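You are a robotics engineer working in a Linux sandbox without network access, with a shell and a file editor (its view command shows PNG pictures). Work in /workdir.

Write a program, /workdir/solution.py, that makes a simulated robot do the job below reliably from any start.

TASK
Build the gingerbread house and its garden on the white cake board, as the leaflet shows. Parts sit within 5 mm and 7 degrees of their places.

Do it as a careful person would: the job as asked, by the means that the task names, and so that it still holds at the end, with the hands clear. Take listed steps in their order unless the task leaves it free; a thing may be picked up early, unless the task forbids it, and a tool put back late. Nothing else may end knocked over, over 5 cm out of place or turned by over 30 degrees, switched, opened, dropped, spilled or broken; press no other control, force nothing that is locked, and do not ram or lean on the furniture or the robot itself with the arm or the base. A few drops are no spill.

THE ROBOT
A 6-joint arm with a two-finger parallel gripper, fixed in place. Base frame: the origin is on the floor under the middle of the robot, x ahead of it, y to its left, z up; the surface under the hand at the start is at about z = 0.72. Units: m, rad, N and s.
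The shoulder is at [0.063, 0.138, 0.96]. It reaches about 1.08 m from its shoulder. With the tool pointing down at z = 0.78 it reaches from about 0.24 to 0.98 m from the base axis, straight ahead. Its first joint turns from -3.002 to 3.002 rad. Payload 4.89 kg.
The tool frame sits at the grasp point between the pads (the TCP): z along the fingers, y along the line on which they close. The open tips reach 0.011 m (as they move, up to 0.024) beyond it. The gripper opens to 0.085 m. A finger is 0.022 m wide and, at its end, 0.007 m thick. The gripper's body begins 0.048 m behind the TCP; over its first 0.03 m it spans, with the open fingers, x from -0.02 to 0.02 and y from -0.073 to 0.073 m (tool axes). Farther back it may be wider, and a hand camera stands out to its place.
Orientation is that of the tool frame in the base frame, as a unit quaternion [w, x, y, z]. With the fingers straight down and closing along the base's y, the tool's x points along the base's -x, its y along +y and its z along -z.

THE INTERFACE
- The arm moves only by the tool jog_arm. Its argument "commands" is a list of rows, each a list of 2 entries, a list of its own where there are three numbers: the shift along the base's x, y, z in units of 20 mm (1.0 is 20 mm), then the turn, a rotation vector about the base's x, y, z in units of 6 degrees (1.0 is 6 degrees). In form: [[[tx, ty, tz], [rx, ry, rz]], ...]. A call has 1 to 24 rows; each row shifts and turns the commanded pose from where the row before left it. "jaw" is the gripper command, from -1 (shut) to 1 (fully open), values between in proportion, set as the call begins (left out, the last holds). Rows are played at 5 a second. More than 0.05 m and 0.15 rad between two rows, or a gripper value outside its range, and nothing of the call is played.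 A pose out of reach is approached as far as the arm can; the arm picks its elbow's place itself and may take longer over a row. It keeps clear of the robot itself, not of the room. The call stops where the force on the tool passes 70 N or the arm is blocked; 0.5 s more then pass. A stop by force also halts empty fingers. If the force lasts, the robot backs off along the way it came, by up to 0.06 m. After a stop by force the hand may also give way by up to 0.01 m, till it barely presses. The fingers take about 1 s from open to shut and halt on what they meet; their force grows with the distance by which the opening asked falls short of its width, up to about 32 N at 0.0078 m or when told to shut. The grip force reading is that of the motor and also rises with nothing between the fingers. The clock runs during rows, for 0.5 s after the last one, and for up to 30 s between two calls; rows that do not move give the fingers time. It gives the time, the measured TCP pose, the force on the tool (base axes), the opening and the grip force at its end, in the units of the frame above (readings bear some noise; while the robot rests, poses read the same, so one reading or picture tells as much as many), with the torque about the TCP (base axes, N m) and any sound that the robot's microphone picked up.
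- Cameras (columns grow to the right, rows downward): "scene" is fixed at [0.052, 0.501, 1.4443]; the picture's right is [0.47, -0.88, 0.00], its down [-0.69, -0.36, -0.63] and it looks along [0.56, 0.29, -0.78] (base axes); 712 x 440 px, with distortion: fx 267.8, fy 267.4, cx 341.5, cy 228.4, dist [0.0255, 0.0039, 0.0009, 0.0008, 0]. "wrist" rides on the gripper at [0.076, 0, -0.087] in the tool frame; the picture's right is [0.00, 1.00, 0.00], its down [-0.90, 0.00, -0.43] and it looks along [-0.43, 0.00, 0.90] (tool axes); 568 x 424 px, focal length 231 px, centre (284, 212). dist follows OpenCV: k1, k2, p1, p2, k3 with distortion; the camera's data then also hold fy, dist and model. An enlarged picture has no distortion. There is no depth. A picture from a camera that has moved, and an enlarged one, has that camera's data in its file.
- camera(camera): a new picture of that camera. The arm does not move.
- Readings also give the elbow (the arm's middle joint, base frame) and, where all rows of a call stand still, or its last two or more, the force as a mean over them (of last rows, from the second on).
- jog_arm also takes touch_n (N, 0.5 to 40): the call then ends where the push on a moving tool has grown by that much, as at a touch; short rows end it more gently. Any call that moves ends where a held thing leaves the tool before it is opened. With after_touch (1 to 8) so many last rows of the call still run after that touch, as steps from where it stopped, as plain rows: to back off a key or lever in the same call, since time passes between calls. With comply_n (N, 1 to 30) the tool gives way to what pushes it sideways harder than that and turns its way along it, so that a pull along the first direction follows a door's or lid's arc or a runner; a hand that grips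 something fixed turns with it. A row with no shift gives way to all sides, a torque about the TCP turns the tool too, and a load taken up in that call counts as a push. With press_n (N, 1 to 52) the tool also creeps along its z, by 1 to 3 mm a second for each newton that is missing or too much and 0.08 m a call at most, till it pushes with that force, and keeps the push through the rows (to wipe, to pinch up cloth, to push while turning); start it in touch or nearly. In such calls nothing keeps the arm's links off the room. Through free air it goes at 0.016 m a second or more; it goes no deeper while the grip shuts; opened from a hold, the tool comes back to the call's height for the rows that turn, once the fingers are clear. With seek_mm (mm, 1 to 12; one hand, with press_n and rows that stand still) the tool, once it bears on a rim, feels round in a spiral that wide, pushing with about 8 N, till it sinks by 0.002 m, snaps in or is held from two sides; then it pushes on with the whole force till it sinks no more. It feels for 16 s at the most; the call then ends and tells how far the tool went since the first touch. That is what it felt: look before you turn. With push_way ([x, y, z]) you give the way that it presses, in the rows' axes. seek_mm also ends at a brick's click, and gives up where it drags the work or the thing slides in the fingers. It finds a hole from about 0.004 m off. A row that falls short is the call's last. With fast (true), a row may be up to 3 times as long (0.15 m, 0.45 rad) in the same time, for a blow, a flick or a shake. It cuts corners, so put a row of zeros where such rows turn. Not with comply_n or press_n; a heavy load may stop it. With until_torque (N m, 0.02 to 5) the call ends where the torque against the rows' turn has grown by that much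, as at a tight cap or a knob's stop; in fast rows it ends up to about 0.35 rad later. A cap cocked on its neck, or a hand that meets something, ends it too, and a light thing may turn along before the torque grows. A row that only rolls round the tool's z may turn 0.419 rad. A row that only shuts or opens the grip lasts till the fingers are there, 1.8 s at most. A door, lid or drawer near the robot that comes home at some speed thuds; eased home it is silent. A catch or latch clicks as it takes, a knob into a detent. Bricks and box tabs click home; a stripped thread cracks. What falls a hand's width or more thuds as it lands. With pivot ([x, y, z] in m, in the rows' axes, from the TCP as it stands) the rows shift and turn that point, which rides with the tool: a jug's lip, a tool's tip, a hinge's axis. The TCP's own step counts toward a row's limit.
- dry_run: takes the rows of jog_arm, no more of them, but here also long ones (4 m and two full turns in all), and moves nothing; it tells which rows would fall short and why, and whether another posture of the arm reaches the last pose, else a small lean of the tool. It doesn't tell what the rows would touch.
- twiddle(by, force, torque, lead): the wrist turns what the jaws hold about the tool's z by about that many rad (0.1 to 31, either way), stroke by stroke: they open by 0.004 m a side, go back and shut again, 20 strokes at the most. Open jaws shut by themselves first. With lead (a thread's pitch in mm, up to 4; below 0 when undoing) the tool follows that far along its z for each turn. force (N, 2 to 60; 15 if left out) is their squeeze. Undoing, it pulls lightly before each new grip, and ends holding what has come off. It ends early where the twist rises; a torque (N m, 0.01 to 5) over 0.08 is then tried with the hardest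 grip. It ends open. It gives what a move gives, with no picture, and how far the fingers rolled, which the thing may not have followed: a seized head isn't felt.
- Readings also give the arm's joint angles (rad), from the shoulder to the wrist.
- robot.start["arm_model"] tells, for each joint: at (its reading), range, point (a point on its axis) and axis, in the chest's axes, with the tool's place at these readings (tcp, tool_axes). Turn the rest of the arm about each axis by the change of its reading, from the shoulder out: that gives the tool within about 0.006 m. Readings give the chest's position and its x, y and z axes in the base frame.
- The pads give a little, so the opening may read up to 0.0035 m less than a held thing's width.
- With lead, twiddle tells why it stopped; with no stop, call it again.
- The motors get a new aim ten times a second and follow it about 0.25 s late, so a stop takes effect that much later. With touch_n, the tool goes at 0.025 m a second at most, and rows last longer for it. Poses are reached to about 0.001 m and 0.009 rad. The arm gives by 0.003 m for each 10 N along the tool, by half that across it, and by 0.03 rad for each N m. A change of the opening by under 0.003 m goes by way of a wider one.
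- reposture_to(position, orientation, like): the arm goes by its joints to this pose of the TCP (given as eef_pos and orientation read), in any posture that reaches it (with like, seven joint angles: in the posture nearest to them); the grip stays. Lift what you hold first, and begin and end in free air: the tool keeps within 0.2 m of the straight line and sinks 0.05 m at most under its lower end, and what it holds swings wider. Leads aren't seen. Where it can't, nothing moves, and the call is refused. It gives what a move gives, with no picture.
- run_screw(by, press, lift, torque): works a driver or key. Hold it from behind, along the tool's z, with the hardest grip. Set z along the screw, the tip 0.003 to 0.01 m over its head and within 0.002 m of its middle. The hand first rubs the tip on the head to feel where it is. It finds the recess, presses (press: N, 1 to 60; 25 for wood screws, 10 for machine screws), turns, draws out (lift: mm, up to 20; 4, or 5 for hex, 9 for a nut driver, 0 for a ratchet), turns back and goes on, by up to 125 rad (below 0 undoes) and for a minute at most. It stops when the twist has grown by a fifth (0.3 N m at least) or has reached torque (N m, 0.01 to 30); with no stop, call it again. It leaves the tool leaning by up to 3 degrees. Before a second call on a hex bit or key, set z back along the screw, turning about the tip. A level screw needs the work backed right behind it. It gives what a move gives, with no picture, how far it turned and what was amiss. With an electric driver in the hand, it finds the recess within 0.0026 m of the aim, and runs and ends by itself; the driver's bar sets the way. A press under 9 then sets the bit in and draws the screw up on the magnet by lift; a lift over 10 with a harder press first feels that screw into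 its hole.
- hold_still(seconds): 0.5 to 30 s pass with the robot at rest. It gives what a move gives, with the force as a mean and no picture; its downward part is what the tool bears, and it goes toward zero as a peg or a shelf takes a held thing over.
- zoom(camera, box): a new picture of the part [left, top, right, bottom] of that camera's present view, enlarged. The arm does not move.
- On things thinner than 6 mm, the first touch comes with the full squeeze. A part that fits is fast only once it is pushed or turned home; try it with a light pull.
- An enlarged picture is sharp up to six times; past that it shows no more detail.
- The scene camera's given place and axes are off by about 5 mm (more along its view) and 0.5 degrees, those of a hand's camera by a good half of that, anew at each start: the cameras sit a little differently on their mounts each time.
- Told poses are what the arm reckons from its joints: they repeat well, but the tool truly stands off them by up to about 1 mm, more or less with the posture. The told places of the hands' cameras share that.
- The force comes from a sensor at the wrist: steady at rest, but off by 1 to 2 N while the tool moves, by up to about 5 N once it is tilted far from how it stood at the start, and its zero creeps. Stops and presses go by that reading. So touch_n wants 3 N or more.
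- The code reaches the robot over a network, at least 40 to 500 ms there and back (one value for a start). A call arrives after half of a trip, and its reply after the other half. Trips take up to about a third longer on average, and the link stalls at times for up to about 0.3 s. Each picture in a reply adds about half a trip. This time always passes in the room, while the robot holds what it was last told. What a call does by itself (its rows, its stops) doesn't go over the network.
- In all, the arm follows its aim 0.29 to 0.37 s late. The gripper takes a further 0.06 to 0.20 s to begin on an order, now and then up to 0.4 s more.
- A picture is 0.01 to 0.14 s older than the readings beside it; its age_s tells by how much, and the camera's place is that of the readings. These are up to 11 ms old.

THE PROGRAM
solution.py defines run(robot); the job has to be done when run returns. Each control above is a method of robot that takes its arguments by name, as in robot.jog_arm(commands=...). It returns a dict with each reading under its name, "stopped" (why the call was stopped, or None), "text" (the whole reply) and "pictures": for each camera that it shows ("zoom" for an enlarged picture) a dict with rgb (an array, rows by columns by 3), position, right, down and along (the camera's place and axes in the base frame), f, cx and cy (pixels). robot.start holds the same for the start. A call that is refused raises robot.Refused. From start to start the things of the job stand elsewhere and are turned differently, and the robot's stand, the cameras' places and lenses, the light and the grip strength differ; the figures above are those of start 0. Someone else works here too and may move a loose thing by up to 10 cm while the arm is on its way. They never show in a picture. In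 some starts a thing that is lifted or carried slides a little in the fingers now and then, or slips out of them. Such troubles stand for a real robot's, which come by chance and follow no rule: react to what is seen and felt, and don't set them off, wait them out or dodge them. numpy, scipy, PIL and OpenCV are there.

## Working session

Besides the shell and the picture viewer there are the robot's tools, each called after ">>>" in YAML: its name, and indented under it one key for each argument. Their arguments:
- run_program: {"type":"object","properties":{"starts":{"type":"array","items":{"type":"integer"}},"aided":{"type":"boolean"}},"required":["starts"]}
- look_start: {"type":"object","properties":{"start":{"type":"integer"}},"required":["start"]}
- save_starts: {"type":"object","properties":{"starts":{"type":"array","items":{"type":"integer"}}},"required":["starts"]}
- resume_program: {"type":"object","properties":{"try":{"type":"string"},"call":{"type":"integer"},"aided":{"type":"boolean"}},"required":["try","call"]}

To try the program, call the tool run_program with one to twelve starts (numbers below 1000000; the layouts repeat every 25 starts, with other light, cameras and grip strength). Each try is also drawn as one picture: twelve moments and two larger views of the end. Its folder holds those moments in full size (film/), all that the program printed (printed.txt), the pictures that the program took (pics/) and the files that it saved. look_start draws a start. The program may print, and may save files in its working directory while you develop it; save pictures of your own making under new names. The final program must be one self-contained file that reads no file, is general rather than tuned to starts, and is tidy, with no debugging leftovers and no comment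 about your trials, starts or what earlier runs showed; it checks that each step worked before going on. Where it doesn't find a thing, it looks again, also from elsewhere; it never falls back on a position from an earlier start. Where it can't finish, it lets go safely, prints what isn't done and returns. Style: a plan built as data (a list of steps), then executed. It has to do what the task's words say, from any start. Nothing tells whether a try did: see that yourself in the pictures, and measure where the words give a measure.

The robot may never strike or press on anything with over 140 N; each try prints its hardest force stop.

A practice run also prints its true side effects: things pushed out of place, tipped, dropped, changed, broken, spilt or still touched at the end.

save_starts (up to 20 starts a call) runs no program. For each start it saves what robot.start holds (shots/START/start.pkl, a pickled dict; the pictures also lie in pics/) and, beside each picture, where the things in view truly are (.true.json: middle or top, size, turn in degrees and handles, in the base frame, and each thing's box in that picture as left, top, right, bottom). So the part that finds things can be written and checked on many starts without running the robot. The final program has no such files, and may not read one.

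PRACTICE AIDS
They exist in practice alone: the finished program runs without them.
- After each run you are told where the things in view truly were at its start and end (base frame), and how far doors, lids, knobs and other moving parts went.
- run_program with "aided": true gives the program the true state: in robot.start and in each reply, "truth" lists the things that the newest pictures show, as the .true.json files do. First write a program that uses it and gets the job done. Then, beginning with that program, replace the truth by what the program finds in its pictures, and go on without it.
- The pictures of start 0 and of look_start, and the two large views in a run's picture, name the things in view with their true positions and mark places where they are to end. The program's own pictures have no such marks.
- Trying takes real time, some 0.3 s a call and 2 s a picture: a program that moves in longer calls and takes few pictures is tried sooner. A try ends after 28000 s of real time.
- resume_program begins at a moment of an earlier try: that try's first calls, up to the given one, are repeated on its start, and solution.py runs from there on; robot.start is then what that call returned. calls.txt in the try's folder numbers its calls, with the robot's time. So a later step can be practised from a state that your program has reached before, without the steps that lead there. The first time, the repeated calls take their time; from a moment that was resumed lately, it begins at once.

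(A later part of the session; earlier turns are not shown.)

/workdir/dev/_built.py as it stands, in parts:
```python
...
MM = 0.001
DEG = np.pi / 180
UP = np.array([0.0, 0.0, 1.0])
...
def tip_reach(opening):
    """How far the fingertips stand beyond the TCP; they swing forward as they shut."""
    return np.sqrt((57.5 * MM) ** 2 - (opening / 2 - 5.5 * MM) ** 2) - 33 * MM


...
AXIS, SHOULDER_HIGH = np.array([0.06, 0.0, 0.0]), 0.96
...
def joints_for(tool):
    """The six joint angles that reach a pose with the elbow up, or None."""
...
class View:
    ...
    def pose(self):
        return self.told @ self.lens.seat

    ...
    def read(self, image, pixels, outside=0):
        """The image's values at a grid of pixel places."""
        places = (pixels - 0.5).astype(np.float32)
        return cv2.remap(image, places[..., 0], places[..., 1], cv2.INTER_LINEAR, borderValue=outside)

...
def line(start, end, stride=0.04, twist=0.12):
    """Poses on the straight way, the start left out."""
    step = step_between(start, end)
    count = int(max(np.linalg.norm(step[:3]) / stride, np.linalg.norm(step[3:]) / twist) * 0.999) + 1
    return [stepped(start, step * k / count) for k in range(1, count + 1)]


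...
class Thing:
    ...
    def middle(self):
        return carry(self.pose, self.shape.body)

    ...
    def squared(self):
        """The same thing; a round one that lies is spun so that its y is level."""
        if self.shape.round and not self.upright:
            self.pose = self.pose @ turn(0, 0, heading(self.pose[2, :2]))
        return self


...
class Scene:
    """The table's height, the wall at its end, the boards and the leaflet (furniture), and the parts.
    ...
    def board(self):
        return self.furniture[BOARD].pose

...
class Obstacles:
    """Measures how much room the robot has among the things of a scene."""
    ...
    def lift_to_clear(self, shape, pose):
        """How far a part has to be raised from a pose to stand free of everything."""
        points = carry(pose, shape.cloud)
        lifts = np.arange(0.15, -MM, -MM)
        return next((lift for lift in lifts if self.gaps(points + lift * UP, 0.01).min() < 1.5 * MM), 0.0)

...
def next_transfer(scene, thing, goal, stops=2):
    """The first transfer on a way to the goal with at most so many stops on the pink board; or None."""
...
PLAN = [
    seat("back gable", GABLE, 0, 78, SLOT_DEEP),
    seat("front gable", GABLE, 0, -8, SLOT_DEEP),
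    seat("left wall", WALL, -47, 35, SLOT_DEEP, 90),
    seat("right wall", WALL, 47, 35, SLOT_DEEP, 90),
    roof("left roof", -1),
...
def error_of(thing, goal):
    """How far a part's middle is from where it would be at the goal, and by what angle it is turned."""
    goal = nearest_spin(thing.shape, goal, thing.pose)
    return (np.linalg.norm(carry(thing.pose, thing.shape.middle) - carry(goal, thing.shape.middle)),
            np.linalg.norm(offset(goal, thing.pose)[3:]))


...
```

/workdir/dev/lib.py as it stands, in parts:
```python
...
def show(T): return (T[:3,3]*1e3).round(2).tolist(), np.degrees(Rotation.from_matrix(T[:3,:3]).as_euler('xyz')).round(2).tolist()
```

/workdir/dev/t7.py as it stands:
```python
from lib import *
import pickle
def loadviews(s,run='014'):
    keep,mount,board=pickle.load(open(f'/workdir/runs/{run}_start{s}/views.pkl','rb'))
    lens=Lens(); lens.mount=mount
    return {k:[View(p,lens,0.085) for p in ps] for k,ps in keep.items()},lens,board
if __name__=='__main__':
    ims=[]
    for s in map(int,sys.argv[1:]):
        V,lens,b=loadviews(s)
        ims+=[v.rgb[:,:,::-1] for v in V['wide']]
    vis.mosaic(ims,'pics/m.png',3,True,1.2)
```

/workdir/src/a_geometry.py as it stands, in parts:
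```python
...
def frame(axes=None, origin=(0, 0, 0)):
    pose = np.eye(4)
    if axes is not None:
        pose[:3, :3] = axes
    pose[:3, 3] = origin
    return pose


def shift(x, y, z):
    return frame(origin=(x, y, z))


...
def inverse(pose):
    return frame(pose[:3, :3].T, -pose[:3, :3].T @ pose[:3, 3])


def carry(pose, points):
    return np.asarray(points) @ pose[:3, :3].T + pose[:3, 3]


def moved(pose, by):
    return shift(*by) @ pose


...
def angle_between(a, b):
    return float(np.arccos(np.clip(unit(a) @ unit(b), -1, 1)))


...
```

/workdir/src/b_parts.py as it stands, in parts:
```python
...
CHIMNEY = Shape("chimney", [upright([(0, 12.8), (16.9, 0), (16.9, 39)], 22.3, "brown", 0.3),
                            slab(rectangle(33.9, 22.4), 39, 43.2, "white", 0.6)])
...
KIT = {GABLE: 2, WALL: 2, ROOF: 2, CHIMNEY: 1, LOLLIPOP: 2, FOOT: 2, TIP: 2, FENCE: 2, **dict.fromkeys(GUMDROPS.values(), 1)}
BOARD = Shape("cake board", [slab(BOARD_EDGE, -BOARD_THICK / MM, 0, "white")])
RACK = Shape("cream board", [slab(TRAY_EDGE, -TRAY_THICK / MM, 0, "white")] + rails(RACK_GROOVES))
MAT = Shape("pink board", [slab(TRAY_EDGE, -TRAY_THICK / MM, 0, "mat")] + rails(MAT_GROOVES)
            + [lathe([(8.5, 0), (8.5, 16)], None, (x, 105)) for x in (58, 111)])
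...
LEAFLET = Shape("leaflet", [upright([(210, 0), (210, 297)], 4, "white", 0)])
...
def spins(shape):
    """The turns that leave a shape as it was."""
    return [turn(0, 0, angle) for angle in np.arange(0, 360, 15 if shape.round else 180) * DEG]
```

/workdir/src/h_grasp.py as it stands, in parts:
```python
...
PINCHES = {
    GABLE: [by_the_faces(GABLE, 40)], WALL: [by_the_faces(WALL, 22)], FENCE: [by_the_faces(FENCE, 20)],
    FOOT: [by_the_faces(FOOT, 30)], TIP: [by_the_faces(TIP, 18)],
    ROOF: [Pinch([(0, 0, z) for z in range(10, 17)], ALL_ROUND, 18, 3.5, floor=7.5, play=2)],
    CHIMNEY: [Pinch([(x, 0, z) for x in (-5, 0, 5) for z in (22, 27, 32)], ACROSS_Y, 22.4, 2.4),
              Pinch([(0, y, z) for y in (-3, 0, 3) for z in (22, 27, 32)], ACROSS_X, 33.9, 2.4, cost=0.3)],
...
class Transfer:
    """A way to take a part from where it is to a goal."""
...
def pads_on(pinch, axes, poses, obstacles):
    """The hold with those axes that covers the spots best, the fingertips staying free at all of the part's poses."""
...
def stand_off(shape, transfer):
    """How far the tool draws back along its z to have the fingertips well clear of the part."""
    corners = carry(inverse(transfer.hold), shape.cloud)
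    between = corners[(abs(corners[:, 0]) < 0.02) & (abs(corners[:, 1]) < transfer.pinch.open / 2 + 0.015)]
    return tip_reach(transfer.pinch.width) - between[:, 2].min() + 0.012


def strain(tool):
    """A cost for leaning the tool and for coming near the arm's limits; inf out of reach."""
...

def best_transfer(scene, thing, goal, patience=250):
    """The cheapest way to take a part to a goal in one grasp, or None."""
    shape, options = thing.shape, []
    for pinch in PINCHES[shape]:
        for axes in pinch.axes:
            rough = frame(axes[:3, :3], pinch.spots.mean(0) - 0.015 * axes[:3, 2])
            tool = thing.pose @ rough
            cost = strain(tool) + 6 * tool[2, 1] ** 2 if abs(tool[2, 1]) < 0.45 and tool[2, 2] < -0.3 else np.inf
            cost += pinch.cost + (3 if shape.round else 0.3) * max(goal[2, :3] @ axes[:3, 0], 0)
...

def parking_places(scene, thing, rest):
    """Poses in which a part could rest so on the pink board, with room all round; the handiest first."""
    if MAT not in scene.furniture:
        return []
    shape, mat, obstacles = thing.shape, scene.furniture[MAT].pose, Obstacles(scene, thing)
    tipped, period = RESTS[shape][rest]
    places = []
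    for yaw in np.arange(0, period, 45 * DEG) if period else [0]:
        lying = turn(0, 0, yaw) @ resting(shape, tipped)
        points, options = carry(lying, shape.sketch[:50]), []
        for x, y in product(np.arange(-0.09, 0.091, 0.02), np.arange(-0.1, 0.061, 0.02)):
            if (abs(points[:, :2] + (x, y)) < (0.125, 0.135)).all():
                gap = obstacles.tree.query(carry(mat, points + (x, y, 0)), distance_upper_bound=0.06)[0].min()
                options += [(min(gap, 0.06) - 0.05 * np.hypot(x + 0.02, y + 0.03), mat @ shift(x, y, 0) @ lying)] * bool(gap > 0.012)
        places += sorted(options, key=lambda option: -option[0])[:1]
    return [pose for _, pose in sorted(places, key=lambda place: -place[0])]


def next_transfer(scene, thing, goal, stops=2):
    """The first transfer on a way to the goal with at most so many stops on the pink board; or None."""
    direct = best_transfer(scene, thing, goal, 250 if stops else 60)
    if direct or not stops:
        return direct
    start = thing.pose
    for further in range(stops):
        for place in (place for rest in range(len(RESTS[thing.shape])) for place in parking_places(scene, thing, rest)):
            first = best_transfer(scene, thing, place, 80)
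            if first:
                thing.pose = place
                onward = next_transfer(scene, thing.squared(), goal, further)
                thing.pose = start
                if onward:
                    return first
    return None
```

```bash
cd /workdir; cat src/i_job.py; cat dev/exp_common.py dev/lib.py dev/fake.py
```

```text
# ---------------------------------------------------------------- the job

@dataclass(eq=False)
class Step:
    name: str
    shape: Shape
    place: np.ndarray       # the part's pose on the cake board
    socket: float = 0.0     # how far it sinks into a slot, hole or well


def seat(name, shape, x, y, socket, yaw=0):
    return Step(name, shape, shift(x * MM, y * MM, -socket * MM) @ turn(0, 0, yaw * DEG), socket * MM)


def roof(name, side):
    return Step(name, ROOF, shift(0, 35 * MM, RIDGE * MM) @ turn(0, side * PITCH, 0) @ shift(side * 37.5 * MM, 0, 0))


def tree_tip(name, x):
    return Step(name, TIP, shift(x * MM, -30 * MM, 0) @ turn(0, 0, np.pi / 2), SLOT_DEEP * MM)


PLAN = [
    seat("back gable", GABLE, 0, 78, SLOT_DEEP),
    seat("front gable", GABLE, 0, -8, SLOT_DEEP),
    seat("left wall", WALL, -47, 35, SLOT_DEEP, 90),
    seat("right wall", WALL, 47, 35, SLOT_DEEP, 90),
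    roof("left roof", -1),
    roof("right roof", 1),
    Step("chimney", CHIMNEY, shift(0, 35 * MM, 85.6 * MM)),
    seat("left lollipop", LOLLIPOP, -112, 75, SLOT_DEEP),
    seat("right lollipop", LOLLIPOP, 112, 75, SLOT_DEEP),
    seat("left tree foot", FOOT, -106, -30, SLOT_DEEP),
    seat("right tree foot", FOOT, 106, -30, SLOT_DEEP),
    tree_tip("left tree tip", -106),
    tree_tip("right tree tip", 106),
    seat("red gumdrop", GUMDROPS["red"], -22, -50, WELL_DEEP),
    seat("yellow gumdrop", GUMDROPS["yellow"], 22, -50, WELL_DEEP),
    seat("orange gumdrop", GUMDROPS["orange"], -22, -88, WELL_DEEP),
    seat("purple gumdrop", GUMDROPS["purple"], 22, -88, WELL_DEEP),
    seat("left fence", FENCE, -85, -92, SLOT_DEEP),
    seat("right fence", FENCE, 85, -92, SLOT_DEEP),
]


def nearest_spin(shape, goal, pose):
    """The goal, spun to the likeness of it that is nearest to a pose."""
    if shape.round:
        return frame(swing(pose[:3, 2], goal[:3, 2])[:3, :3] @ pose[:3, :3], goal[:3, 3])
    return min((goal @ spin for spin in spins(shape)), key=lambda spun: np.linalg.norm(offset(spun, pose)[3:]))


def error_of(thing, goal):
    """How far a part's middle is from where it would be at the goal, and by what angle it is turned."""
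    goal = nearest_spin(thing.shape, goal, thing.pose)
    return (np.linalg.norm(carry(thing.pose, thing.shape.middle) - carry(goal, thing.shape.middle)),
            np.linalg.norm(offset(goal, thing.pose)[3:]))


@dataclass
class Load:
    """What the hand holds."""
    shape: Shape
    pinch: Pinch
    pose: np.ndarray        # in the tool's frame
    source: np.ndarray      # where it was taken from

    @property
    def points(self):
        return carry(self.pose, self.shape.sketch)


class Builder(Surveyor):
    """Carries out the steps."""

    def __init__(self, robot):
        super().__init__(robot)
        self.load, self.done = None, {}

    def build(self, step):
        """Gets a part into the step's place; returns None, or why it could not."""
        why = "its part was not found"
        for _ in range(8):
            try:
                if self.attempt(step):
                    return None
                why = "its part did not come to sit right"
            except (Trouble, self.arm.robot.Refused) as trouble:
                why = str(trouble)
                with suppress(Trouble, self.arm.robot.Refused):
                    self.recover(step)
        return why

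    def attempt(self, step):
        """Takes a part to the step's place, or to a stop on the way there; returns whether the step is done."""
        thing, views, transfer = self.choose(step)
        final = error_of(Thing(step.shape, transfer.goal), self.scene.board @ step.place)[0] < MM
        self.take(thing, views, transfer)
        thing = self.put(transfer.goal, step if final else None)
        return final and self.check(step, thing)

    def choose(self, step):
        """A loose part for the step, fresh views of it and the way to take it."""
        scene = self.scene
        if not scene.loose(step.shape):
            self.hunt([], [step.shape])
        for thing in sorted(scene.loose(step.shape), key=lambda part: np.linalg.norm(part.middle - AXIS)):
            views = self.sight(thing)
            if not views:
                self.lose(thing)
                raise Trouble("its part was not where it had been")
            transfer = next_transfer(scene, thing.squared(), scene.board @ step.place)
            if transfer:
                return thing, views, transfer
        raise Trouble("no part for it can be reached")

    def lose(self, thing):
        """Forgets where a part was and searches for it, first nearby."""
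        self.scene.parts.remove(thing)
        self.hunt(self.search_round(thing.middle, 0.11 + thing.shape.radius / 2), [thing.shape])

    def take(self, thing, views, transfer):
        arm, scene, pinch = self.arm, self.scene, transfer.pinch
        back = shift(0, 0, -stand_off(thing.shape, transfer))
        arm.grip(pinch.open)
        self.travel(thing.pose @ transfer.hold @ back)
        view = arm.picture(np.vstack([thing.corners, disc(thing.middle, 0.025)]))
        found, merit = refit(scene, thing, [view], slack_of((1.5, 1.5, 0.4), (1, 1, 2)), (3, 1.5, 0.6))
        if merit < 0.25 and found.share < 0.5:
            raise Trouble("its part was not under the hand")
        thing.pose = nearest_spin(thing.shape, found.pose, thing.pose)
        grasp = thing.pose @ transfer.hold
        arm.follow([grasp @ back])
        if arm.go(grasp, 4 * MM, touch_n=5):
            if np.linalg.norm(step_between(arm.pose, grasp)[:3]) > 2.5 * MM:
                arm.go(grasp @ back, 0.01)
                raise Trouble("the fingers met something")
            arm.follow([moved(arm.aim, 0.7 * MM * UP)])
        arm.grip(pinch.shut)
        if arm.opening < pinch.width - 1.6 * MM and arm.squeeze < 1.5 or arm.opening > pinch.width + 3 * MM:
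            arm.grip(pinch.open)
            arm.go(grasp @ back, 0.01)
            raise Trouble("the fingers did not get hold of it")
        scene.parts.remove(thing)
        self.load = Load(thing.shape, pinch, inverse(transfer.hold), thing.pose)
        if arm.go(moved(arm.aim, (Obstacles(scene).lift_to_clear(thing.shape, thing.pose) + 0.012) * UP), 5 * MM):
            raise Trouble(arm.stopped)

    def sight_load(self, goal, radius, loosely):
        """A picture of the load and what is under it; mends the load's pose in the hand and returns the view."""
        arm, load = self.arm, self.load
        held = Thing(load.shape, arm.pose @ load.pose)
        view = arm.picture(np.vstack([held.corners, disc(carry(goal, load.shape.middle * (1, 1, 0)), radius)]), 1.05)
        held.pose = arm.pose @ load.pose
        about = frame(arm.pose[:3, :3], carry(held.pose, load.pinch.spots.mean(0)))
        play = load.pinch.play
        slack = slack_of((2, 0.6, 2), (play, 4, play)) if loosely else slack_of((0.7, 0.4, 0.7), (play / 2, 1, play / 2))
        found = fit_shape(load.shape, held.pose, [view], slack, (6, 4, 2, 1, 0.4) if loosely else (2, 1, 0.4),
                          {view: view.hand}, about=about)
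        if found.good(0.35, 8):
            load.pose = inverse(arm.pose) @ found.pose
        return view

    def track_board(self, view, loosely):
        """Mends the cake board's pose from a view; returns whether it shows where it was."""
        scene = self.scene
        hidden = scene.hidden(view)
        if self.load:
            hidden |= cv2.dilate(view.silhouette(self.load.shape.solids, view.tool @ self.load.pose), np.ones((7, 7), np.uint8))
        slack = slack_of((2, 2, 0.6), (0.1, 0.1, 0.5)) if loosely else slack_of((0.8, 0.8, 0.3), (0.1, 0.1, 0.15))
        found = fit_board(scene.board, [view], slack, (3, 1.5, 0.6) if loosely else (1.5, 0.6), {view: hidden})
        if found.good(0.4, 8):
            scene.move_board(found.pose)
        return found.good(0.4, 0) or found.count < 30 * found.share

    def put(self, goal, step=None):
        """Sets the load down at a goal, which rides on the cake board if it is a step's; returns the thing."""
        arm, scene, load = self.arm, self.scene, self.load
        on_board, socket = inverse(scene.board) @ goal, step.socket if step else 0.0
        lift = Obstacles(scene).lift_to_clear(load.shape, goal)

        def over(height):
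            """The aim that brings the load so high over its goal."""
            now = arm.pose @ load.pose
            wanted = nearest_spin(load.shape, scene.board @ on_board if step else goal, now)
            return moved(wanted, height * UP) @ inverse(now) @ arm.aim

        self.travel(moved(goal, (lift + 0.018) * UP) @ inverse(load.pose), load.points)
        for tries in range(4):
            view = self.sight_load(goal, 0.09, True)
            if step and not self.track_board(view, True):
                raise Trouble("the cake board was not where it had been")
            arm.follow([over(lift + 0.015)])
            if not arm.go(over(lift + 4 * MM), 2.5 * MM, touch_n=4) and socket:
                self.track_board(self.sight_load(goal, 0.04, False), False)
                arm.follow([over(lift + 3 * MM)])
            arm.go(over(-4 * MM), 1.5 * MM, touch_n=3)
            left = over(0)[2, 3] - arm.aim[2, 3]
            if socket and -left > 2 * MM:
                arm.follow([arm.aim] * 3, press_n=4, seek_mm=2 + tries, push_way=[0, 0, -1])
                left = over(0)[2, 3] - arm.aim[2, 3]
            self.mind_load()
            if -left < max(3 * MM, socket / 2):
                return self.release()
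            arm.go(moved(arm.aim, (lift + 0.018 + left) * UP), 5 * MM)
        raise Trouble("it would not go into its place")

    def mind_load(self):
        if self.arm.opening < self.load.pinch.width - 1.6 * MM and self.arm.squeeze < 1.5:
            raise Trouble("it slipped out of the fingers")

    def release(self):
        """Opens the fingers and draws them back; returns the thing that was held."""
        arm, load = self.arm, self.load
        thing = Thing(load.shape, arm.pose @ load.pose)
        self.scene.parts.append(thing)
        self.load = None
        arm.grip(load.pinch.open)
        arm.go(arm.aim @ shift(0, 0, -stand_off(load.shape, Transfer(load.pinch, inverse(load.pose), thing.pose, 0))), 8 * MM)
        return thing

    def check(self, step, thing):
        """Looks whether a part sits in the step's place, and notes it."""
        scene = self.scene
        thing.pose, thing.placed = nearest_spin(step.shape, scene.board @ step.place, thing.pose), True
        views = self.sight(thing, slack_of(2, 3), 0.42)
        if views:
            seen = thing.pose
            self.track_board(views[0], True)
            thing.pose = seen
            distance, angle = error_of(thing, scene.board @ step.place)
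            if distance < 4 * MM and angle < 6 * DEG:
                self.done[step] = thing
                return True
        thing.placed = False
        self.done.pop(step, None)
        if not views:
            self.lose(thing)
        return False

    def recover(self, step):
        """After trouble: gets the hand empty and free."""
        arm, load = self.arm, self.load
        if load is None:
            return
        try:
            arm.grip(load.pinch.shut)
            self.mind_load()
        except Trouble:
            self.load = None
            thing = Thing(load.shape, arm.pose @ load.pose)
            self.scene.parts.append(thing)
            arm.go(moved(arm.aim, 0.03 * UP))
            self.lose(thing)
            return
        self.put(load.source)


def run(robot):
    builder = Builder(robot)
    try:
        builder.survey()
    except Trouble as trouble:
        print(f"Nothing is built: {trouble}.")
        return
    faults = {step: builder.build(step) for step in PLAN}
    for step, why in faults.items():
        if why:
            print(f"Not done: {step.name} ({why}).")
    if not any(faults.values()):
        print("The house and its garden are built.")


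import json, pickle
LOG=open('log.txt','w')
def log(*a):
    print(*a,file=LOG); LOG.flush()
def at(x,y,z,yaw): return shift(x,y,z)@turn(0,0,yaw*DEG)
def r3(v,k=1e3,n=2): return (np.asarray(v)*k).round(n).tolist()
def shw(T): return r3(T[:3,3]), np.degrees(Rotation.from_matrix(T[:3,:3]).as_euler('xyz')).round(2).tolist()
def start0(robot):
    arm=Arm(robot); arm.lens.seat=nudged(np.eye(4),np.array([-2.74,1.34,-2.04,1.58,2.87,1.59])/1e3); arm.lens.white=np.array([-0.22,0.2])
    return arm
def hop(arm,pose,z=1.0):
    a=moved(arm.aim,(0,0,max(0,z-arm.aim[2,3]))); b=moved(pose,(0,0,max(0,z-pose[2,3])))
    s=arm.follow(line(arm.aim,a)+sweep(a,b)+line(b,pose))
    if s: log('hop stopped',s)
def exact(view): return view.told@inverse(CAMERA)
def heard(arm):
    return [l for l in arm.reply['text'].split('\n') if 'heard' in l]
def jaw(arm,mm,rows=1):
    arm.follow([arm.aim]*rows,jaw=mm/42.5-1)
    log('   ask',mm,'open',round(arm.opening*1e3,1),'F',arm.reply['finger_force'],arm.force.round(1),heard(arm))
    return heard(arm)
B0=shift(.4812,.47611,.73791)@turn(0,0,-42.54*DEG)
import glob,sys,os
sys.path.insert(0,'/workdir/dev')
_src=''.join(open(p).read() for p in sorted(glob.glob('/workdir/src/*.py')))
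open('/workdir/dev/_built.py','w').write(_src)
from _built import *
import vis,json,time
def overlay(view,marks_or_none,pose,solids=None,gain=1.4,z=2):
    im=cv2.resize(np.clip(view.rgb[:,:,::-1]*gain,0,255).astype(np.uint8),None,fx=z,fy=z,interpolation=cv2.INTER_LINEAR)
    for c in cv2.findContours(view.hand,cv2.RETR_LIST,cv2.CHAIN_APPROX_NONE)[0]: cv2.polylines(im,[c*z],True,(255,128,0),1)
    for m in marks_or_none:
        u=view.project(carry(pose,m.points)); e=m.errors(pose)
        for p,w,ee in zip(u,m.weights,e):
            cv2.circle(im,(int(p[0]*z),int(p[1]*z)),1,(0,255,0) if w>0 and abs(ee)<1.2 else (0,255,255) if w>0 else (0,0,255),-1)
    return im
def show(T): return (T[:3,3]*1e3).round(2).tolist(), np.degrees(Rotation.from_matrix(T[:3,:3]).as_euler('xyz')).round(2).tolist()
"""a kinematic stand-in for the robot, to test plans without running the simulator"""
from lib import *
import pickle
class Fake:
    class Refused(Exception): pass
    def __init__(s,start):
        s.start=pickle.load(open(f'/workdir/shots/{start}/start.pkl','rb')); w,x,y,z=s.start['orientation']
        s.pose=frame(Rotation.from_quat([x,y,z,w]).as_matrix(),s.start['eef_pos']); s.opening=0.085; s.clock=0; s.path=[]
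    def reply(s):
        x,y,z,w=Rotation.from_matrix(s.pose[:3,:3]).as_quat()
        return dict(orientation=[w,x,y,z],eef_pos=s.pose[:3,3],opening=s.opening,finger_force=5,contact_force=[0,0,0],stopped=None,text='',clock=s.clock)
    def jog_arm(s,commands,jaw=None,**k):
        assert 1<=len(commands)<=24
        for t,r in commands:
            st=np.r_[np.array(t)*0.02,np.array(r)*6*DEG]; assert np.linalg.norm(st[:3])<=0.05 and np.linalg.norm(st[3:])<=0.15
            s.pose=stepped(s.pose,st); s.path.append(s.pose); s.clock+=0.2
            if joints_for(s.pose) is None: print('   out of range',show(s.pose))
        if jaw is not None: s.opening=(jaw+1)*0.0425
        s.clock+=0.7; return s.reply()
    def pic(s):
        c=s.pose@CAMERA
        return dict(rgb=np.zeros((424,568,3),np.uint8),f=231.1,cx=284,cy=212,position=c[:3,3],right=c[:3,0],down=c[:3,1],along=c[:3,2])
    def camera(s,camera): return dict(pictures=dict(wrist=s.pic()))
    def zoom(s,camera,box): return dict(pictures=dict(zoom=s.pic()))
```

```bash
cd /workdir; cat dev/t8.py; cat > dev/t13.py <<'EOF'
from lib import *
import pickle,sys
NAMES={s.name:s for s in list(KIT)+[BOARD,RACK,MAT,LEAFLET]}
def load(s):
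    things,wall,top=pickle.load(open(f'/workdir/dev/scene{s}.pkl','rb'))
    sc=Scene(); sc.top=top; sc.wall=wall; sc.clutter=0
    for n,p in things:
        sh=NAMES[n]
        if sh in KIT: sc.parts.append(Thing(sh,p).squared())
        else: sc.furniture[sh]=Thing(sh,p)
    return sc
if __name__=='__main__':
  for s in sys.argv[1:]:
    sc=load(s); print('== start',s,'board',show(sc.board))
    for step in PLAN:
        t0=time.time(); goal=sc.board@step.place
        loose=sorted(sc.loose(step.shape),key=lambda p:np.linalg.norm(p.middle-AXIS))
        if not loose: print(step.name,'missing'); sc.parts.append(Thing(step.shape,goal,True)); continue
        th=loose[0]; txt=''
        for hop in range(3):
            tr=next_transfer(sc,th.squared(),goal)
            if not tr: txt+=' NONE r=%.2f up=%.2f'%(np.linalg.norm(th.middle[:2]),th.pose[2,2]); break
            a,b=th.pose@tr.hold,tr.goal@tr.hold
            txt+=' | r %.2f lean %2.0f>%2.0f cost %.2f'%(np.linalg.norm(th.middle[:2]),angle_between(a[:3,2],-UP)/DEG,angle_between(b[:3,2],-UP)/DEG,tr.cost)
            th.pose=tr.goal
            if error_of(th,goal)[0]<MM: break
        th.pose=goal; th.placed=True
        print('%-16s %4.1fs'%(step.name,time.time()-t0),txt)
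EOF
cd dev; time python3 t13.py 34 42
```

```text
from t7 import *
from t4 import draw,COUNTS
def prepare(s,verbose=True):
    V,lens,b=loadviews(s); t0=time.time()
    b=fit_board(b,V['wide'],slack_of(5,(1,1,3)),(3,1.5,1)).pose
    fits={v:fit_board(b,[v],slack_of(4,(0.5,0.5,1)),(5,3,1.5,0.7)) for v in V['cal']}
    B=calibrate(lens,{v:f.pose for v,f in fits.items()})
    sc=Scene(); sc.furniture[BOARD]=Thing(BOARD,B); sc.top=B[2,3]-BOARD_THICK; lens.white=white_of(B,V['wide']); sc.clutter=0
    W=V['wide']
    hid={v:v.silhouette(BOARD.solids,B,v.hand.copy()) for v in W}
    t=find_leaflet(sc,W)
    if t:
        sc.furniture[LEAFLET]=t
        for v in W: v.silhouette(LEAFLET.solids,t.pose,hid[v])
    out=[s]
    for sh in (MAT,RACK):
        t=find_tray(sh,sc,W,hid); out+=[sh.name,t and show(t.pose)[1][2]]
        if t:
            sc.furniture[sh]=t
            for v in W: v.silhouette(sh.solids,t.pose,hid[v])
    sc.wall=find_wall(sc,W,hid)
    patch=patch_at(B[:3,3],sc.top)@turn(0,0,-45*DEG)@shift(0.05,0.07,0)
    leads=search(sc,V['zoom'],patch,(.6,.36),3*MM,0.5)
    out+=['missing',[sh.name for sh in KIT if sc.missing(sh)],np.round(leads[:4],2).tolist()]
    if verbose: print(*out,round(time.time()-t0,1))
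    return sc,V
if __name__=='__main__':
    ims=[]
    for s in map(int,sys.argv[1:]):
        sc,V=prepare(s); pickle.dump(([(t.shape.name,t.pose) for t in list(sc.furniture.values())+sc.parts],sc.wall,sc.top),open(f'/workdir/dev/scene{s}.pkl','wb'))
        ims+=[draw(sc,V['wide'][1],2)[100:560,:1060]]
    vis.mosaic(ims,'pics/m.png',2,True,scale=0.7)
== start 34 board ([404.15, 396.22, 738.31], [-0.08, -0.05, 130.49])
back gable        0.6s  | r 0.72 lean  0> 0 cost 0.34
front gable       0.5s  | r 0.78 lean  1> 0 cost 0.24
left wall         0.3s  | r 0.60 lean  1> 0 cost 0.23
right wall        0.3s  | r 0.66 lean  0> 0 cost 0.21
left roof         2.1s  | r 0.66 lean 20>20 cost 0.83
right roof        1.9s  | r 0.95 lean 21>20 cost 0.92
chimney           0.3s  | r 0.52 lean  2> 0 cost 0.21
left lollipop     0.6s  | r 0.57 lean 34>40 cost 1.60
right lollipop    2.6s  | r 0.60 lean 21>40 cost 2.75
left tree foot    0.4s  | r 0.66 lean  1> 0 cost 0.27
right tree foot   0.6s  | r 0.74 lean  1> 0 cost 0.28
left tree tip     0.2s  | r 0.72 lean  0> 0 cost 0.19
right tree tip    0.2s  | r 0.75 lean  0> 0 cost 0.17
red gumdrop      65.9s  NONE r=0.54 up=1.00
yellow gumdrop   46.4s  NONE r=0.91 up=1.00
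orange gumdrop    7.2s  | r 0.85 lean  0> 0 cost 1.57
purple gumdrop    5.9s  | r 0.86 lean  0> 0 cost 1.22
left fence        0.5s  | r 0.55 lean  0> 0 cost 0.26
right fence       0.5s  | r 0.60 lean  0> 0 cost 0.26
== start 42 board ([433.34, 436.99, 737.51], [0.15, -0.04, -139.79])
back gable        0.4s  | r 0.75 lean  0> 0 cost 0.19
front gable       0.5s  | r 0.82 lean  0> 0 cost 0.18
left wall         0.5s  | r 0.63 lean  0> 0 cost 0.28
right wall        0.5s  | r 0.69 lean  0> 0 cost 0.27
left roof         1.7s  | r 0.73 lean 20>20 cost 0.79
right roof        0.7s  | r 1.03 lean 20>24 cost 1.19
chimney           0.2s  | r 0.70 lean  0> 0 cost 0.16
left lollipop     1.0s  | r 0.62 lean 31>40 cost 1.40
right lollipop    1.9s  | r 0.70 lean  0> 9 cost 0.23 | r 0.66 lean 41>40 cost 1.83
left tree foot    0.3s  | r 0.69 lean  0> 0 cost 0.21
right tree foot   0.3s  | r 0.77 lean  0> 0 cost 0.21
left tree tip     0.3s  | r 0.77 lean  0> 0 cost 0.24
right tree tip    0.3s  | r 0.80 lean  0> 0 cost 0.23
red gumdrop       7.2s  | r 0.83 lean 10>10 cost 2.04
yellow gumdrop   46.9s  NONE r=0.53 up=1.00
orange gumdrop    6.8s  | r 0.83 lean  1> 0 cost 1.22
purple gumdrop    6.4s  | r 0.71 lean  0> 0 cost 1.23
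left fence        0.3s  | r 0.58 lean  0> 0 cost 0.21
right fence       0.3s  | r 0.63 lean  0> 0 cost 0.20
real	3m34.094s
user	3m33.804s
sys	0m0.044s
```

```bash
cd /workdir; python3 - <<'EOF'
import re
p='src/h_grasp.py'; s=open(p).read()
a=s.index('def best_transfer'); b=s.index('def parking_places')
new='''def ranked_grasps(thing, goal, obstacles):
    """The grasps (cost, pinch, axes, goal as spun) that may serve at both ends, by a rough cost."""
    shape, options, tolls = thing.shape, [], {}

    def toll(tool, pinch):
        key = (pinch, *np.round(tool[:3].ravel(), 4))
        if key not in tolls:
            tolls[key] = strain(tool)
            if tolls[key] < np.inf:
                tolls[key] += 200 * max(-obstacles.room(tool, pinch.open), 0)
        return tolls[key]

    ends = [goal @ spin for spin in spins(shape)]
    for pinch in PINCHES[shape]:
        for axes in pinch.axes:
            rough = frame(axes[:3, :3], pinch.spots.mean(0) - tip_reach(pinch.width) * axes[:3, 2])
            tool, blind = thing.pose @ rough, max(goal[2, :3] @ -axes[:3, 0], 0)
            if abs(tool[2, 1]) < 0.45 and toll(tool, pinch) < np.inf:
                cost = toll(tool, pinch) + 6 * tool[2, 1] ** 2 + pinch.cost + (1 if shape.round else 0.3) * blind
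                options += [(cost + toll(end @ rough, pinch), pinch, axes, end) for end in ends]
    return sorted((option for option in options if option[0] < np.inf), key=lambda option: option[0])


def best_transfer(scene, thing, goal, patience=120):
    """The cheapest way to take a part to a goal in one grasp, or None."""
    shape, everything, others = thing.shape, Obstacles(scene), Obstacles(scene, thing)
    lifts = [others.lift_to_clear(shape, pose) + 0.03 for pose in (thing.pose, goal)]
    best, hopeless = None, set()
    for cost, pinch, axes, end in ranked_grasps(thing, goal, others):
        sites = [(pinch, *np.round((pose @ axes)[:3].ravel(), 4)) for pose in (thing.pose, end)]
        if patience <= 0 or best and cost >= best.cost:
            break
        if hopeless.intersection(sites):
            continue
        patience -= 4 if best else 1
        hold, fit_cost = pads_on(pinch, axes, (thing.pose, end), others)
        if fit_cost == np.inf:
            hopeless.update(site for site, pose in zip(sites, (thing.pose, end))
                            if pads_on(pinch, axes, (pose,), others)[1] == np.inf)
            continue
        transfer = Transfer(pinch, hold, end, cost + fit_cost)
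        back = shift(0, 0, -stand_off(shape, transfer))
        for site, pose, lift, obstacles in zip(sites, (thing.pose, end), lifts, (everything, others)):
            tool = pose @ hold
            room = min([obstacles.room(step, pinch.open) for step in [tool] + line(tool, tool @ back, 0.012)]
                       + [others.room(step, pinch.width) for step in line(tool, moved(tool, lift * UP), 0.015)])
            if room < 0.8 * MM:
                hopeless.add(site)
                break
            transfer.cost += 100 * max(3 * MM - room, 0) + 30 * max(0.016 - obstacles.room(tool @ back, pinch.open), 0)
        else:
            best = transfer if best is None or transfer.cost < best.cost else best
    return best


'''
s=s[:a]+new+s[b:]
s=s.replace("best_transfer(scene, thing, goal, 250 if stops else 60)","best_transfer(scene, thing, goal, 150 if stops else 50)").replace("best_transfer(scene, thing, place, 80)","best_transfer(scene, thing, place, 50)")
open(p,'w').write(s)
EOF
cd dev; sed -i "s/cost %.2f'%(/cost %.2f tx.z %.2f'%(/; s/,tr.cost)$/,tr.cost,b[2,0])/" t13.py; (time python3 t13.py 34 42 > /tmp/a.txt) & (python3 t13.py 37 39 > /tmp/b.txt); wait; cat /tmp/a.txt /tmp/b.txt | grep -v "gable\|wall\|fence\|tree"
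```

```text
== start 34 board ([404.15, 396.22, 738.31], [-0.08, -0.05, 130.49])
left roof         2.2s  | r 0.66 lean 20>20 cost 0.90 tx.z -0.34
right roof        1.7s  | r 0.95 lean 21>20 cost 0.84 tx.z 0.34
chimney           0.4s  | r 0.52 lean  2> 0 cost 0.21 tx.z 0.00
left lollipop     0.9s  | r 0.57 lean 34>40 cost 1.56 tx.z 0.64
right lollipop    1.6s  | r 0.60 lean 21>40 cost 3.38 tx.z 0.64
red gumdrop       2.4s  | r 0.54 lean 20>20 cost 2.20 tx.z 0.34
yellow gumdrop    2.4s  | r 0.91 lean 20>20 cost 2.24 tx.z 0.34
orange gumdrop    2.0s  | r 0.85 lean  0> 0 cost 1.52 tx.z -0.00
purple gumdrop    1.6s  | r 0.86 lean  0> 0 cost 1.17 tx.z -0.00
== start 42 board ([433.34, 436.99, 737.51], [0.15, -0.04, -139.79])
left roof         2.3s  | r 0.73 lean 20>21 cost 0.86 tx.z 0.32
right roof        0.9s  | r 1.03 lean 20>24 cost 1.13 tx.z 0.26
chimney           0.4s  | r 0.70 lean  0> 0 cost 0.16 tx.z 0.00
left lollipop     1.5s  | r 0.62 lean 41>30 cost 1.94 tx.z -0.50
right lollipop    3.8s  | r 0.70 lean  0> 9 cost 0.25 tx.z 0.15 | r 0.66 lean 41>40 cost 1.85 tx.z 0.64
red gumdrop       2.2s  | r 0.83 lean 10>10 cost 2.16 tx.z -0.18
yellow gumdrop    2.4s  | r 0.53 lean 10>10 cost 2.21 tx.z -0.18
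orange gumdrop    1.8s  | r 0.83 lean  1> 0 cost 1.17 tx.z 0.00
purple gumdrop    1.9s  | r 0.71 lean  0> 0 cost 1.18 tx.z -0.00
== start 37 board ([452.53, 439.61, 737.93], [-0.02, -0.05, 27.4])
left roof         2.2s  | r 0.69 lean 19>20 cost 0.79 tx.z -0.34
right roof        2.2s  | r 0.73 lean 21>20 cost 0.80 tx.z 0.34
chimney           0.3s  | r 0.93 lean 10>10 cost 0.60 tx.z -0.17
left lollipop     1.1s  | r 0.58 lean 33>60 cost 5.82 tx.z 0.87
right lollipop    0.9s  | r 0.92 lean 18>40 cost 1.14 tx.z 0.64
red gumdrop       1.9s  | r 0.90 lean 10>10 cost 2.15 tx.z -0.17
yellow gumdrop    2.1s  | r 0.88 lean 10>10 cost 2.15 tx.z -0.17
orange gumdrop    2.1s  | r 0.80 lean  0> 0 cost 1.17 tx.z -0.00
purple gumdrop    1.8s  | r 0.52 lean  0> 0 cost 1.24 tx.z -0.00
== start 39 board ([470.65, 470.9, 737.93], [-0.08, 0.06, -41.12])
left roof         2.5s  | r 0.64 lean 20>20 cost 0.90 tx.z -0.34
right roof        2.1s  | r 0.73 lean 20>20 cost 0.81 tx.z 0.34
chimney          12.6s  NONE r=1.07 up=1.00
left lollipop     1.1s  | r 0.60 lean 38>40 cost 1.82 tx.z 0.64
right lollipop    0.7s  | r 0.71 lean 22>60 cost 2.20 tx.z 0.87
red gumdrop       2.7s  | r 0.52 lean 10>10 cost 2.14 tx.z -0.17
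yellow gumdrop    2.2s  | r 0.70 lean 10>10 cost 2.10 tx.z -0.17
orange gumdrop    2.0s  | r 0.91 lean  0> 0 cost 1.15 tx.z 0.00
purple gumdrop    2.2s  | r 0.84 lean  0> 0 cost 1.15 tx.z 0.00
real	0m42.444s
user	0m42.222s
sys	0m0.080s
```

```bash
cd /workdir; sed -i 's/max(goal\[2, :3\] @ -axes\[:3, 0\], 0)/max(goal[2, :3] @ axes[:3, 0], 0)/; s/(1 if shape.round else 0.3) \* blind/(3 if shape is LOLLIPOP else 0.3) * blind/' src/h_grasp.py; cat > dev/t14.py <<'EOF'
from t13 import *
sc=load(39); th=sc.loose(CHIMNEY)[0]
print(show(th.pose),'wall',show(sc.wall),'dist to wall',carry(inverse(sc.wall),th.middle))
for p in sc.parts:
    if np.linalg.norm(p.middle-th.middle)<0.2: print(p.shape.name,show(p.pose))
ob=Obstacles(sc,th)
for k,pinch in enumerate(PINCHES[CHIMNEY]):
    for axes in pinch.axes:
        rough = frame(axes[:3, :3], pinch.spots.mean(0) - tip_reach(pinch.width) * axes[:3, 2])
        tool=th.pose@rough
        if tool[2,2]<-0.2:
            j=joints_for(tool)
            print(k,round(angle_between(tool[:3,2],-UP)/DEG),tool[:3,2].round(2),tool[:3,0].round(2),None if j is None else (j.round(2),round(ob.room(tool,pinch.open)*1e3,1)))
EOF
cd dev; python3 t14.py; cat ../shots/14/pics/*scene*.true.json | python3 -c "
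import json,sys
d=json.load(sys.stdin)
for t in (d if isinstance(d,list) else d.get('things',d)): 
    if 'chim' in json.dumps(t): print(t)"
```

```text
([1039.89, 234.41, 719.94], [-0.39, 0.07, 44.04]) wall ([865.02, 0.84, 719.93], [0.0, 0.0, -45.34]) dist to wall [-0.04337693  0.28858068  0.01950639]
chimney ([1039.89, 234.41, 719.94], [-0.39, 0.07, 44.04])
0 70 [ 0.68  0.65 -0.34] [-0.24 -0.24 -0.94] (array([-0.09,  1.52,  0.68,  3.26,  0.78, -0.39]), np.float64(-67.3))
0 60 [ 0.62  0.6  -0.5 ] [-0.36 -0.35 -0.87] (array([-0.07,  1.41,  0.77,  3.04,  0.87, -0.52]), np.float64(-57.2))
0 50 [ 0.55  0.53 -0.64] [-0.46 -0.45 -0.77] (array([-0.05,  1.34,  0.77,  2.8 ,  0.98, -0.6 ]), np.float64(-51.9))
0 40 [ 0.46  0.44 -0.77] [-0.55 -0.54 -0.64] (array([-0.02,  1.32,  0.68,  2.54,  1.1 , -0.66]), np.float64(-50.1))
0 30 [ 0.36  0.34 -0.87] [-0.62 -0.6  -0.5 ] (array([ 0.01,  1.36,  0.49,  2.25,  1.23, -0.69]), np.float64(-50.9))
0 20 [ 0.25  0.23 -0.94] [-0.67 -0.66 -0.34] None
0 10 [ 0.13  0.12 -0.99] [-0.71 -0.69 -0.17] None
0 0 [ 0.   -0.01 -1.  ] [-0.72 -0.7   0.  ] None
0 10 [-0.12 -0.13 -0.98] [-0.71 -0.68  0.17] None
0 20 [-0.24 -0.24 -0.94] [-0.68 -0.65  0.34] None
0 30 [-0.36 -0.35 -0.87] [-0.62 -0.6   0.5 ] None
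0 40 [-0.46 -0.45 -0.77] [-0.55 -0.53  0.64] None
0 50 [-0.55 -0.54 -0.64] [-0.46 -0.44  0.77] None
0 60 [-0.62 -0.6  -0.5 ] [-0.36 -0.34  0.87] None
0 70 [-0.67 -0.66 -0.34] [-0.25 -0.23  0.94] None
0 70 [-0.67 -0.66 -0.34] [ 0.25  0.23 -0.94] None
0 60 [-0.62 -0.6  -0.5 ] [ 0.36  0.34 -0.87] None
0 50 [-0.55 -0.54 -0.64] [ 0.46  0.44 -0.77] None
0 40 [-0.46 -0.45 -0.77] [ 0.55  0.53 -0.64] None
0 30 [-0.36 -0.35 -0.87] [ 0.62  0.6  -0.5 ] None
0 20 [-0.24 -0.24 -0.94] [ 0.68  0.65 -0.34] None
0 10 [-0.12 -0.13 -0.98] [ 0.71  0.68 -0.17] None
0 0 [ 0.   -0.01 -1.  ] [ 0.72  0.7  -0.  ] None
0 10 [ 0.13  0.12 -0.99] [0.71 0.69 0.17] None
0 20 [ 0.25  0.23 -0.94] [0.67 0.66 0.34] None
0 30 [ 0.36  0.34 -0.87] [0.62 0.6  0.5 ] (array([0.01, 1.36, 0.49, 2.25, 1.23, 2.45]), np.float64(-50.9))
0 40 [ 0.46  0.44 -0.77] [0.55 0.54 0.64] (array([-0.02,  1.32,  0.68,  2.54,  1.1 ,  2.48]), np.float64(-50.1))
0 50 [ 0.55  0.53 -0.64] [0.46 0.45 0.77] (array([-0.05,  1.34,  0.77,  2.8 ,  0.98,  2.54]), np.float64(-51.9))
0 60 [ 0.62  0.6  -0.5 ] [0.36 0.35 0.87] (array([-0.07,  1.41,  0.77,  3.04,  0.87,  2.63]), np.float64(-57.2))
0 70 [ 0.68  0.65 -0.34] [0.24 0.24 0.94] (array([-0.09,  1.52,  0.68,  3.26,  0.78,  2.76]), np.float64(-67.3))
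1 70 [ 0.65 -0.68 -0.34] [-0.23  0.24 -0.94] None
1 60 [ 0.6  -0.63 -0.49] [-0.34  0.35 -0.87] None
1 50 [ 0.53 -0.55 -0.64] [-0.44  0.46 -0.77] None
1 40 [ 0.45 -0.47 -0.76] [-0.53  0.55 -0.65] None
1 30 [ 0.35 -0.36 -0.86] [-0.6   0.62 -0.51] None
1 20 [ 0.24 -0.25 -0.94] [-0.65  0.67 -0.35] None
1 10 [ 0.12 -0.13 -0.98] [-0.68  0.71 -0.18] None
1 0 [ 0.   -0.01 -1.  ] [-0.7   0.72 -0.01] None
1 10 [-0.12  0.12 -0.99] [-0.69  0.71  0.17] None
1 20 [-0.23  0.24 -0.94] [-0.65  0.68  0.34] None
1 30 [-0.34  0.35 -0.87] [-0.6   0.63  0.49] None
1 40 [-0.44  0.46 -0.77] [-0.53  0.55  0.64] None
1 50 [-0.53  0.55 -0.65] [-0.45  0.47  0.76] None
1 60 [-0.6   0.62 -0.51] [-0.35  0.36  0.86] None
1 70 [-0.65  0.67 -0.35] [-0.24  0.25  0.94] None
1 70 [-0.65  0.67 -0.35] [ 0.24 -0.25 -0.94] None
1 60 [-0.6   0.62 -0.51] [ 0.35 -0.36 -0.86] None
1 50 [-0.53  0.55 -0.65] [ 0.45 -0.47 -0.76] None
1 40 [-0.44  0.46 -0.77] [ 0.53 -0.55 -0.64] None
1 30 [-0.34  0.35 -0.87] [ 0.6  -0.63 -0.49] None
1 20 [-0.23  0.24 -0.94] [ 0.65 -0.68 -0.34] None
1 10 [-0.12  0.12 -0.99] [ 0.69 -0.71 -0.17] None
1 0 [ 0.   -0.01 -1.  ] [ 0.7  -0.72  0.01] None
1 10 [ 0.12 -0.13 -0.98] [ 0.68 -0.71  0.18] None
1 20 [ 0.24 -0.25 -0.94] [ 0.65 -0.67  0.35] None
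1 30 [ 0.35 -0.36 -0.86] [ 0.6  -0.62  0.51] None
1 40 [ 0.45 -0.47 -0.76] [ 0.53 -0.55  0.65] None
1 50 [ 0.53 -0.55 -0.64] [ 0.44 -0.46  0.77] None
1 60 [ 0.6  -0.63 -0.49] [ 0.34 -0.35  0.87] None
1 70 [ 0.65 -0.68 -0.34] [ 0.23 -0.24  0.94] None
{'name': 'gingerbread chimney', 'centre': [1.041, 0.235, 0.741], 'size': [0.035, 0.023, 0.043], 'yaw': 44.0, 'tilt': 0, 'foot_top_z': [0.72, 0.763], 'box': [503, 135, 521, 152]}
```

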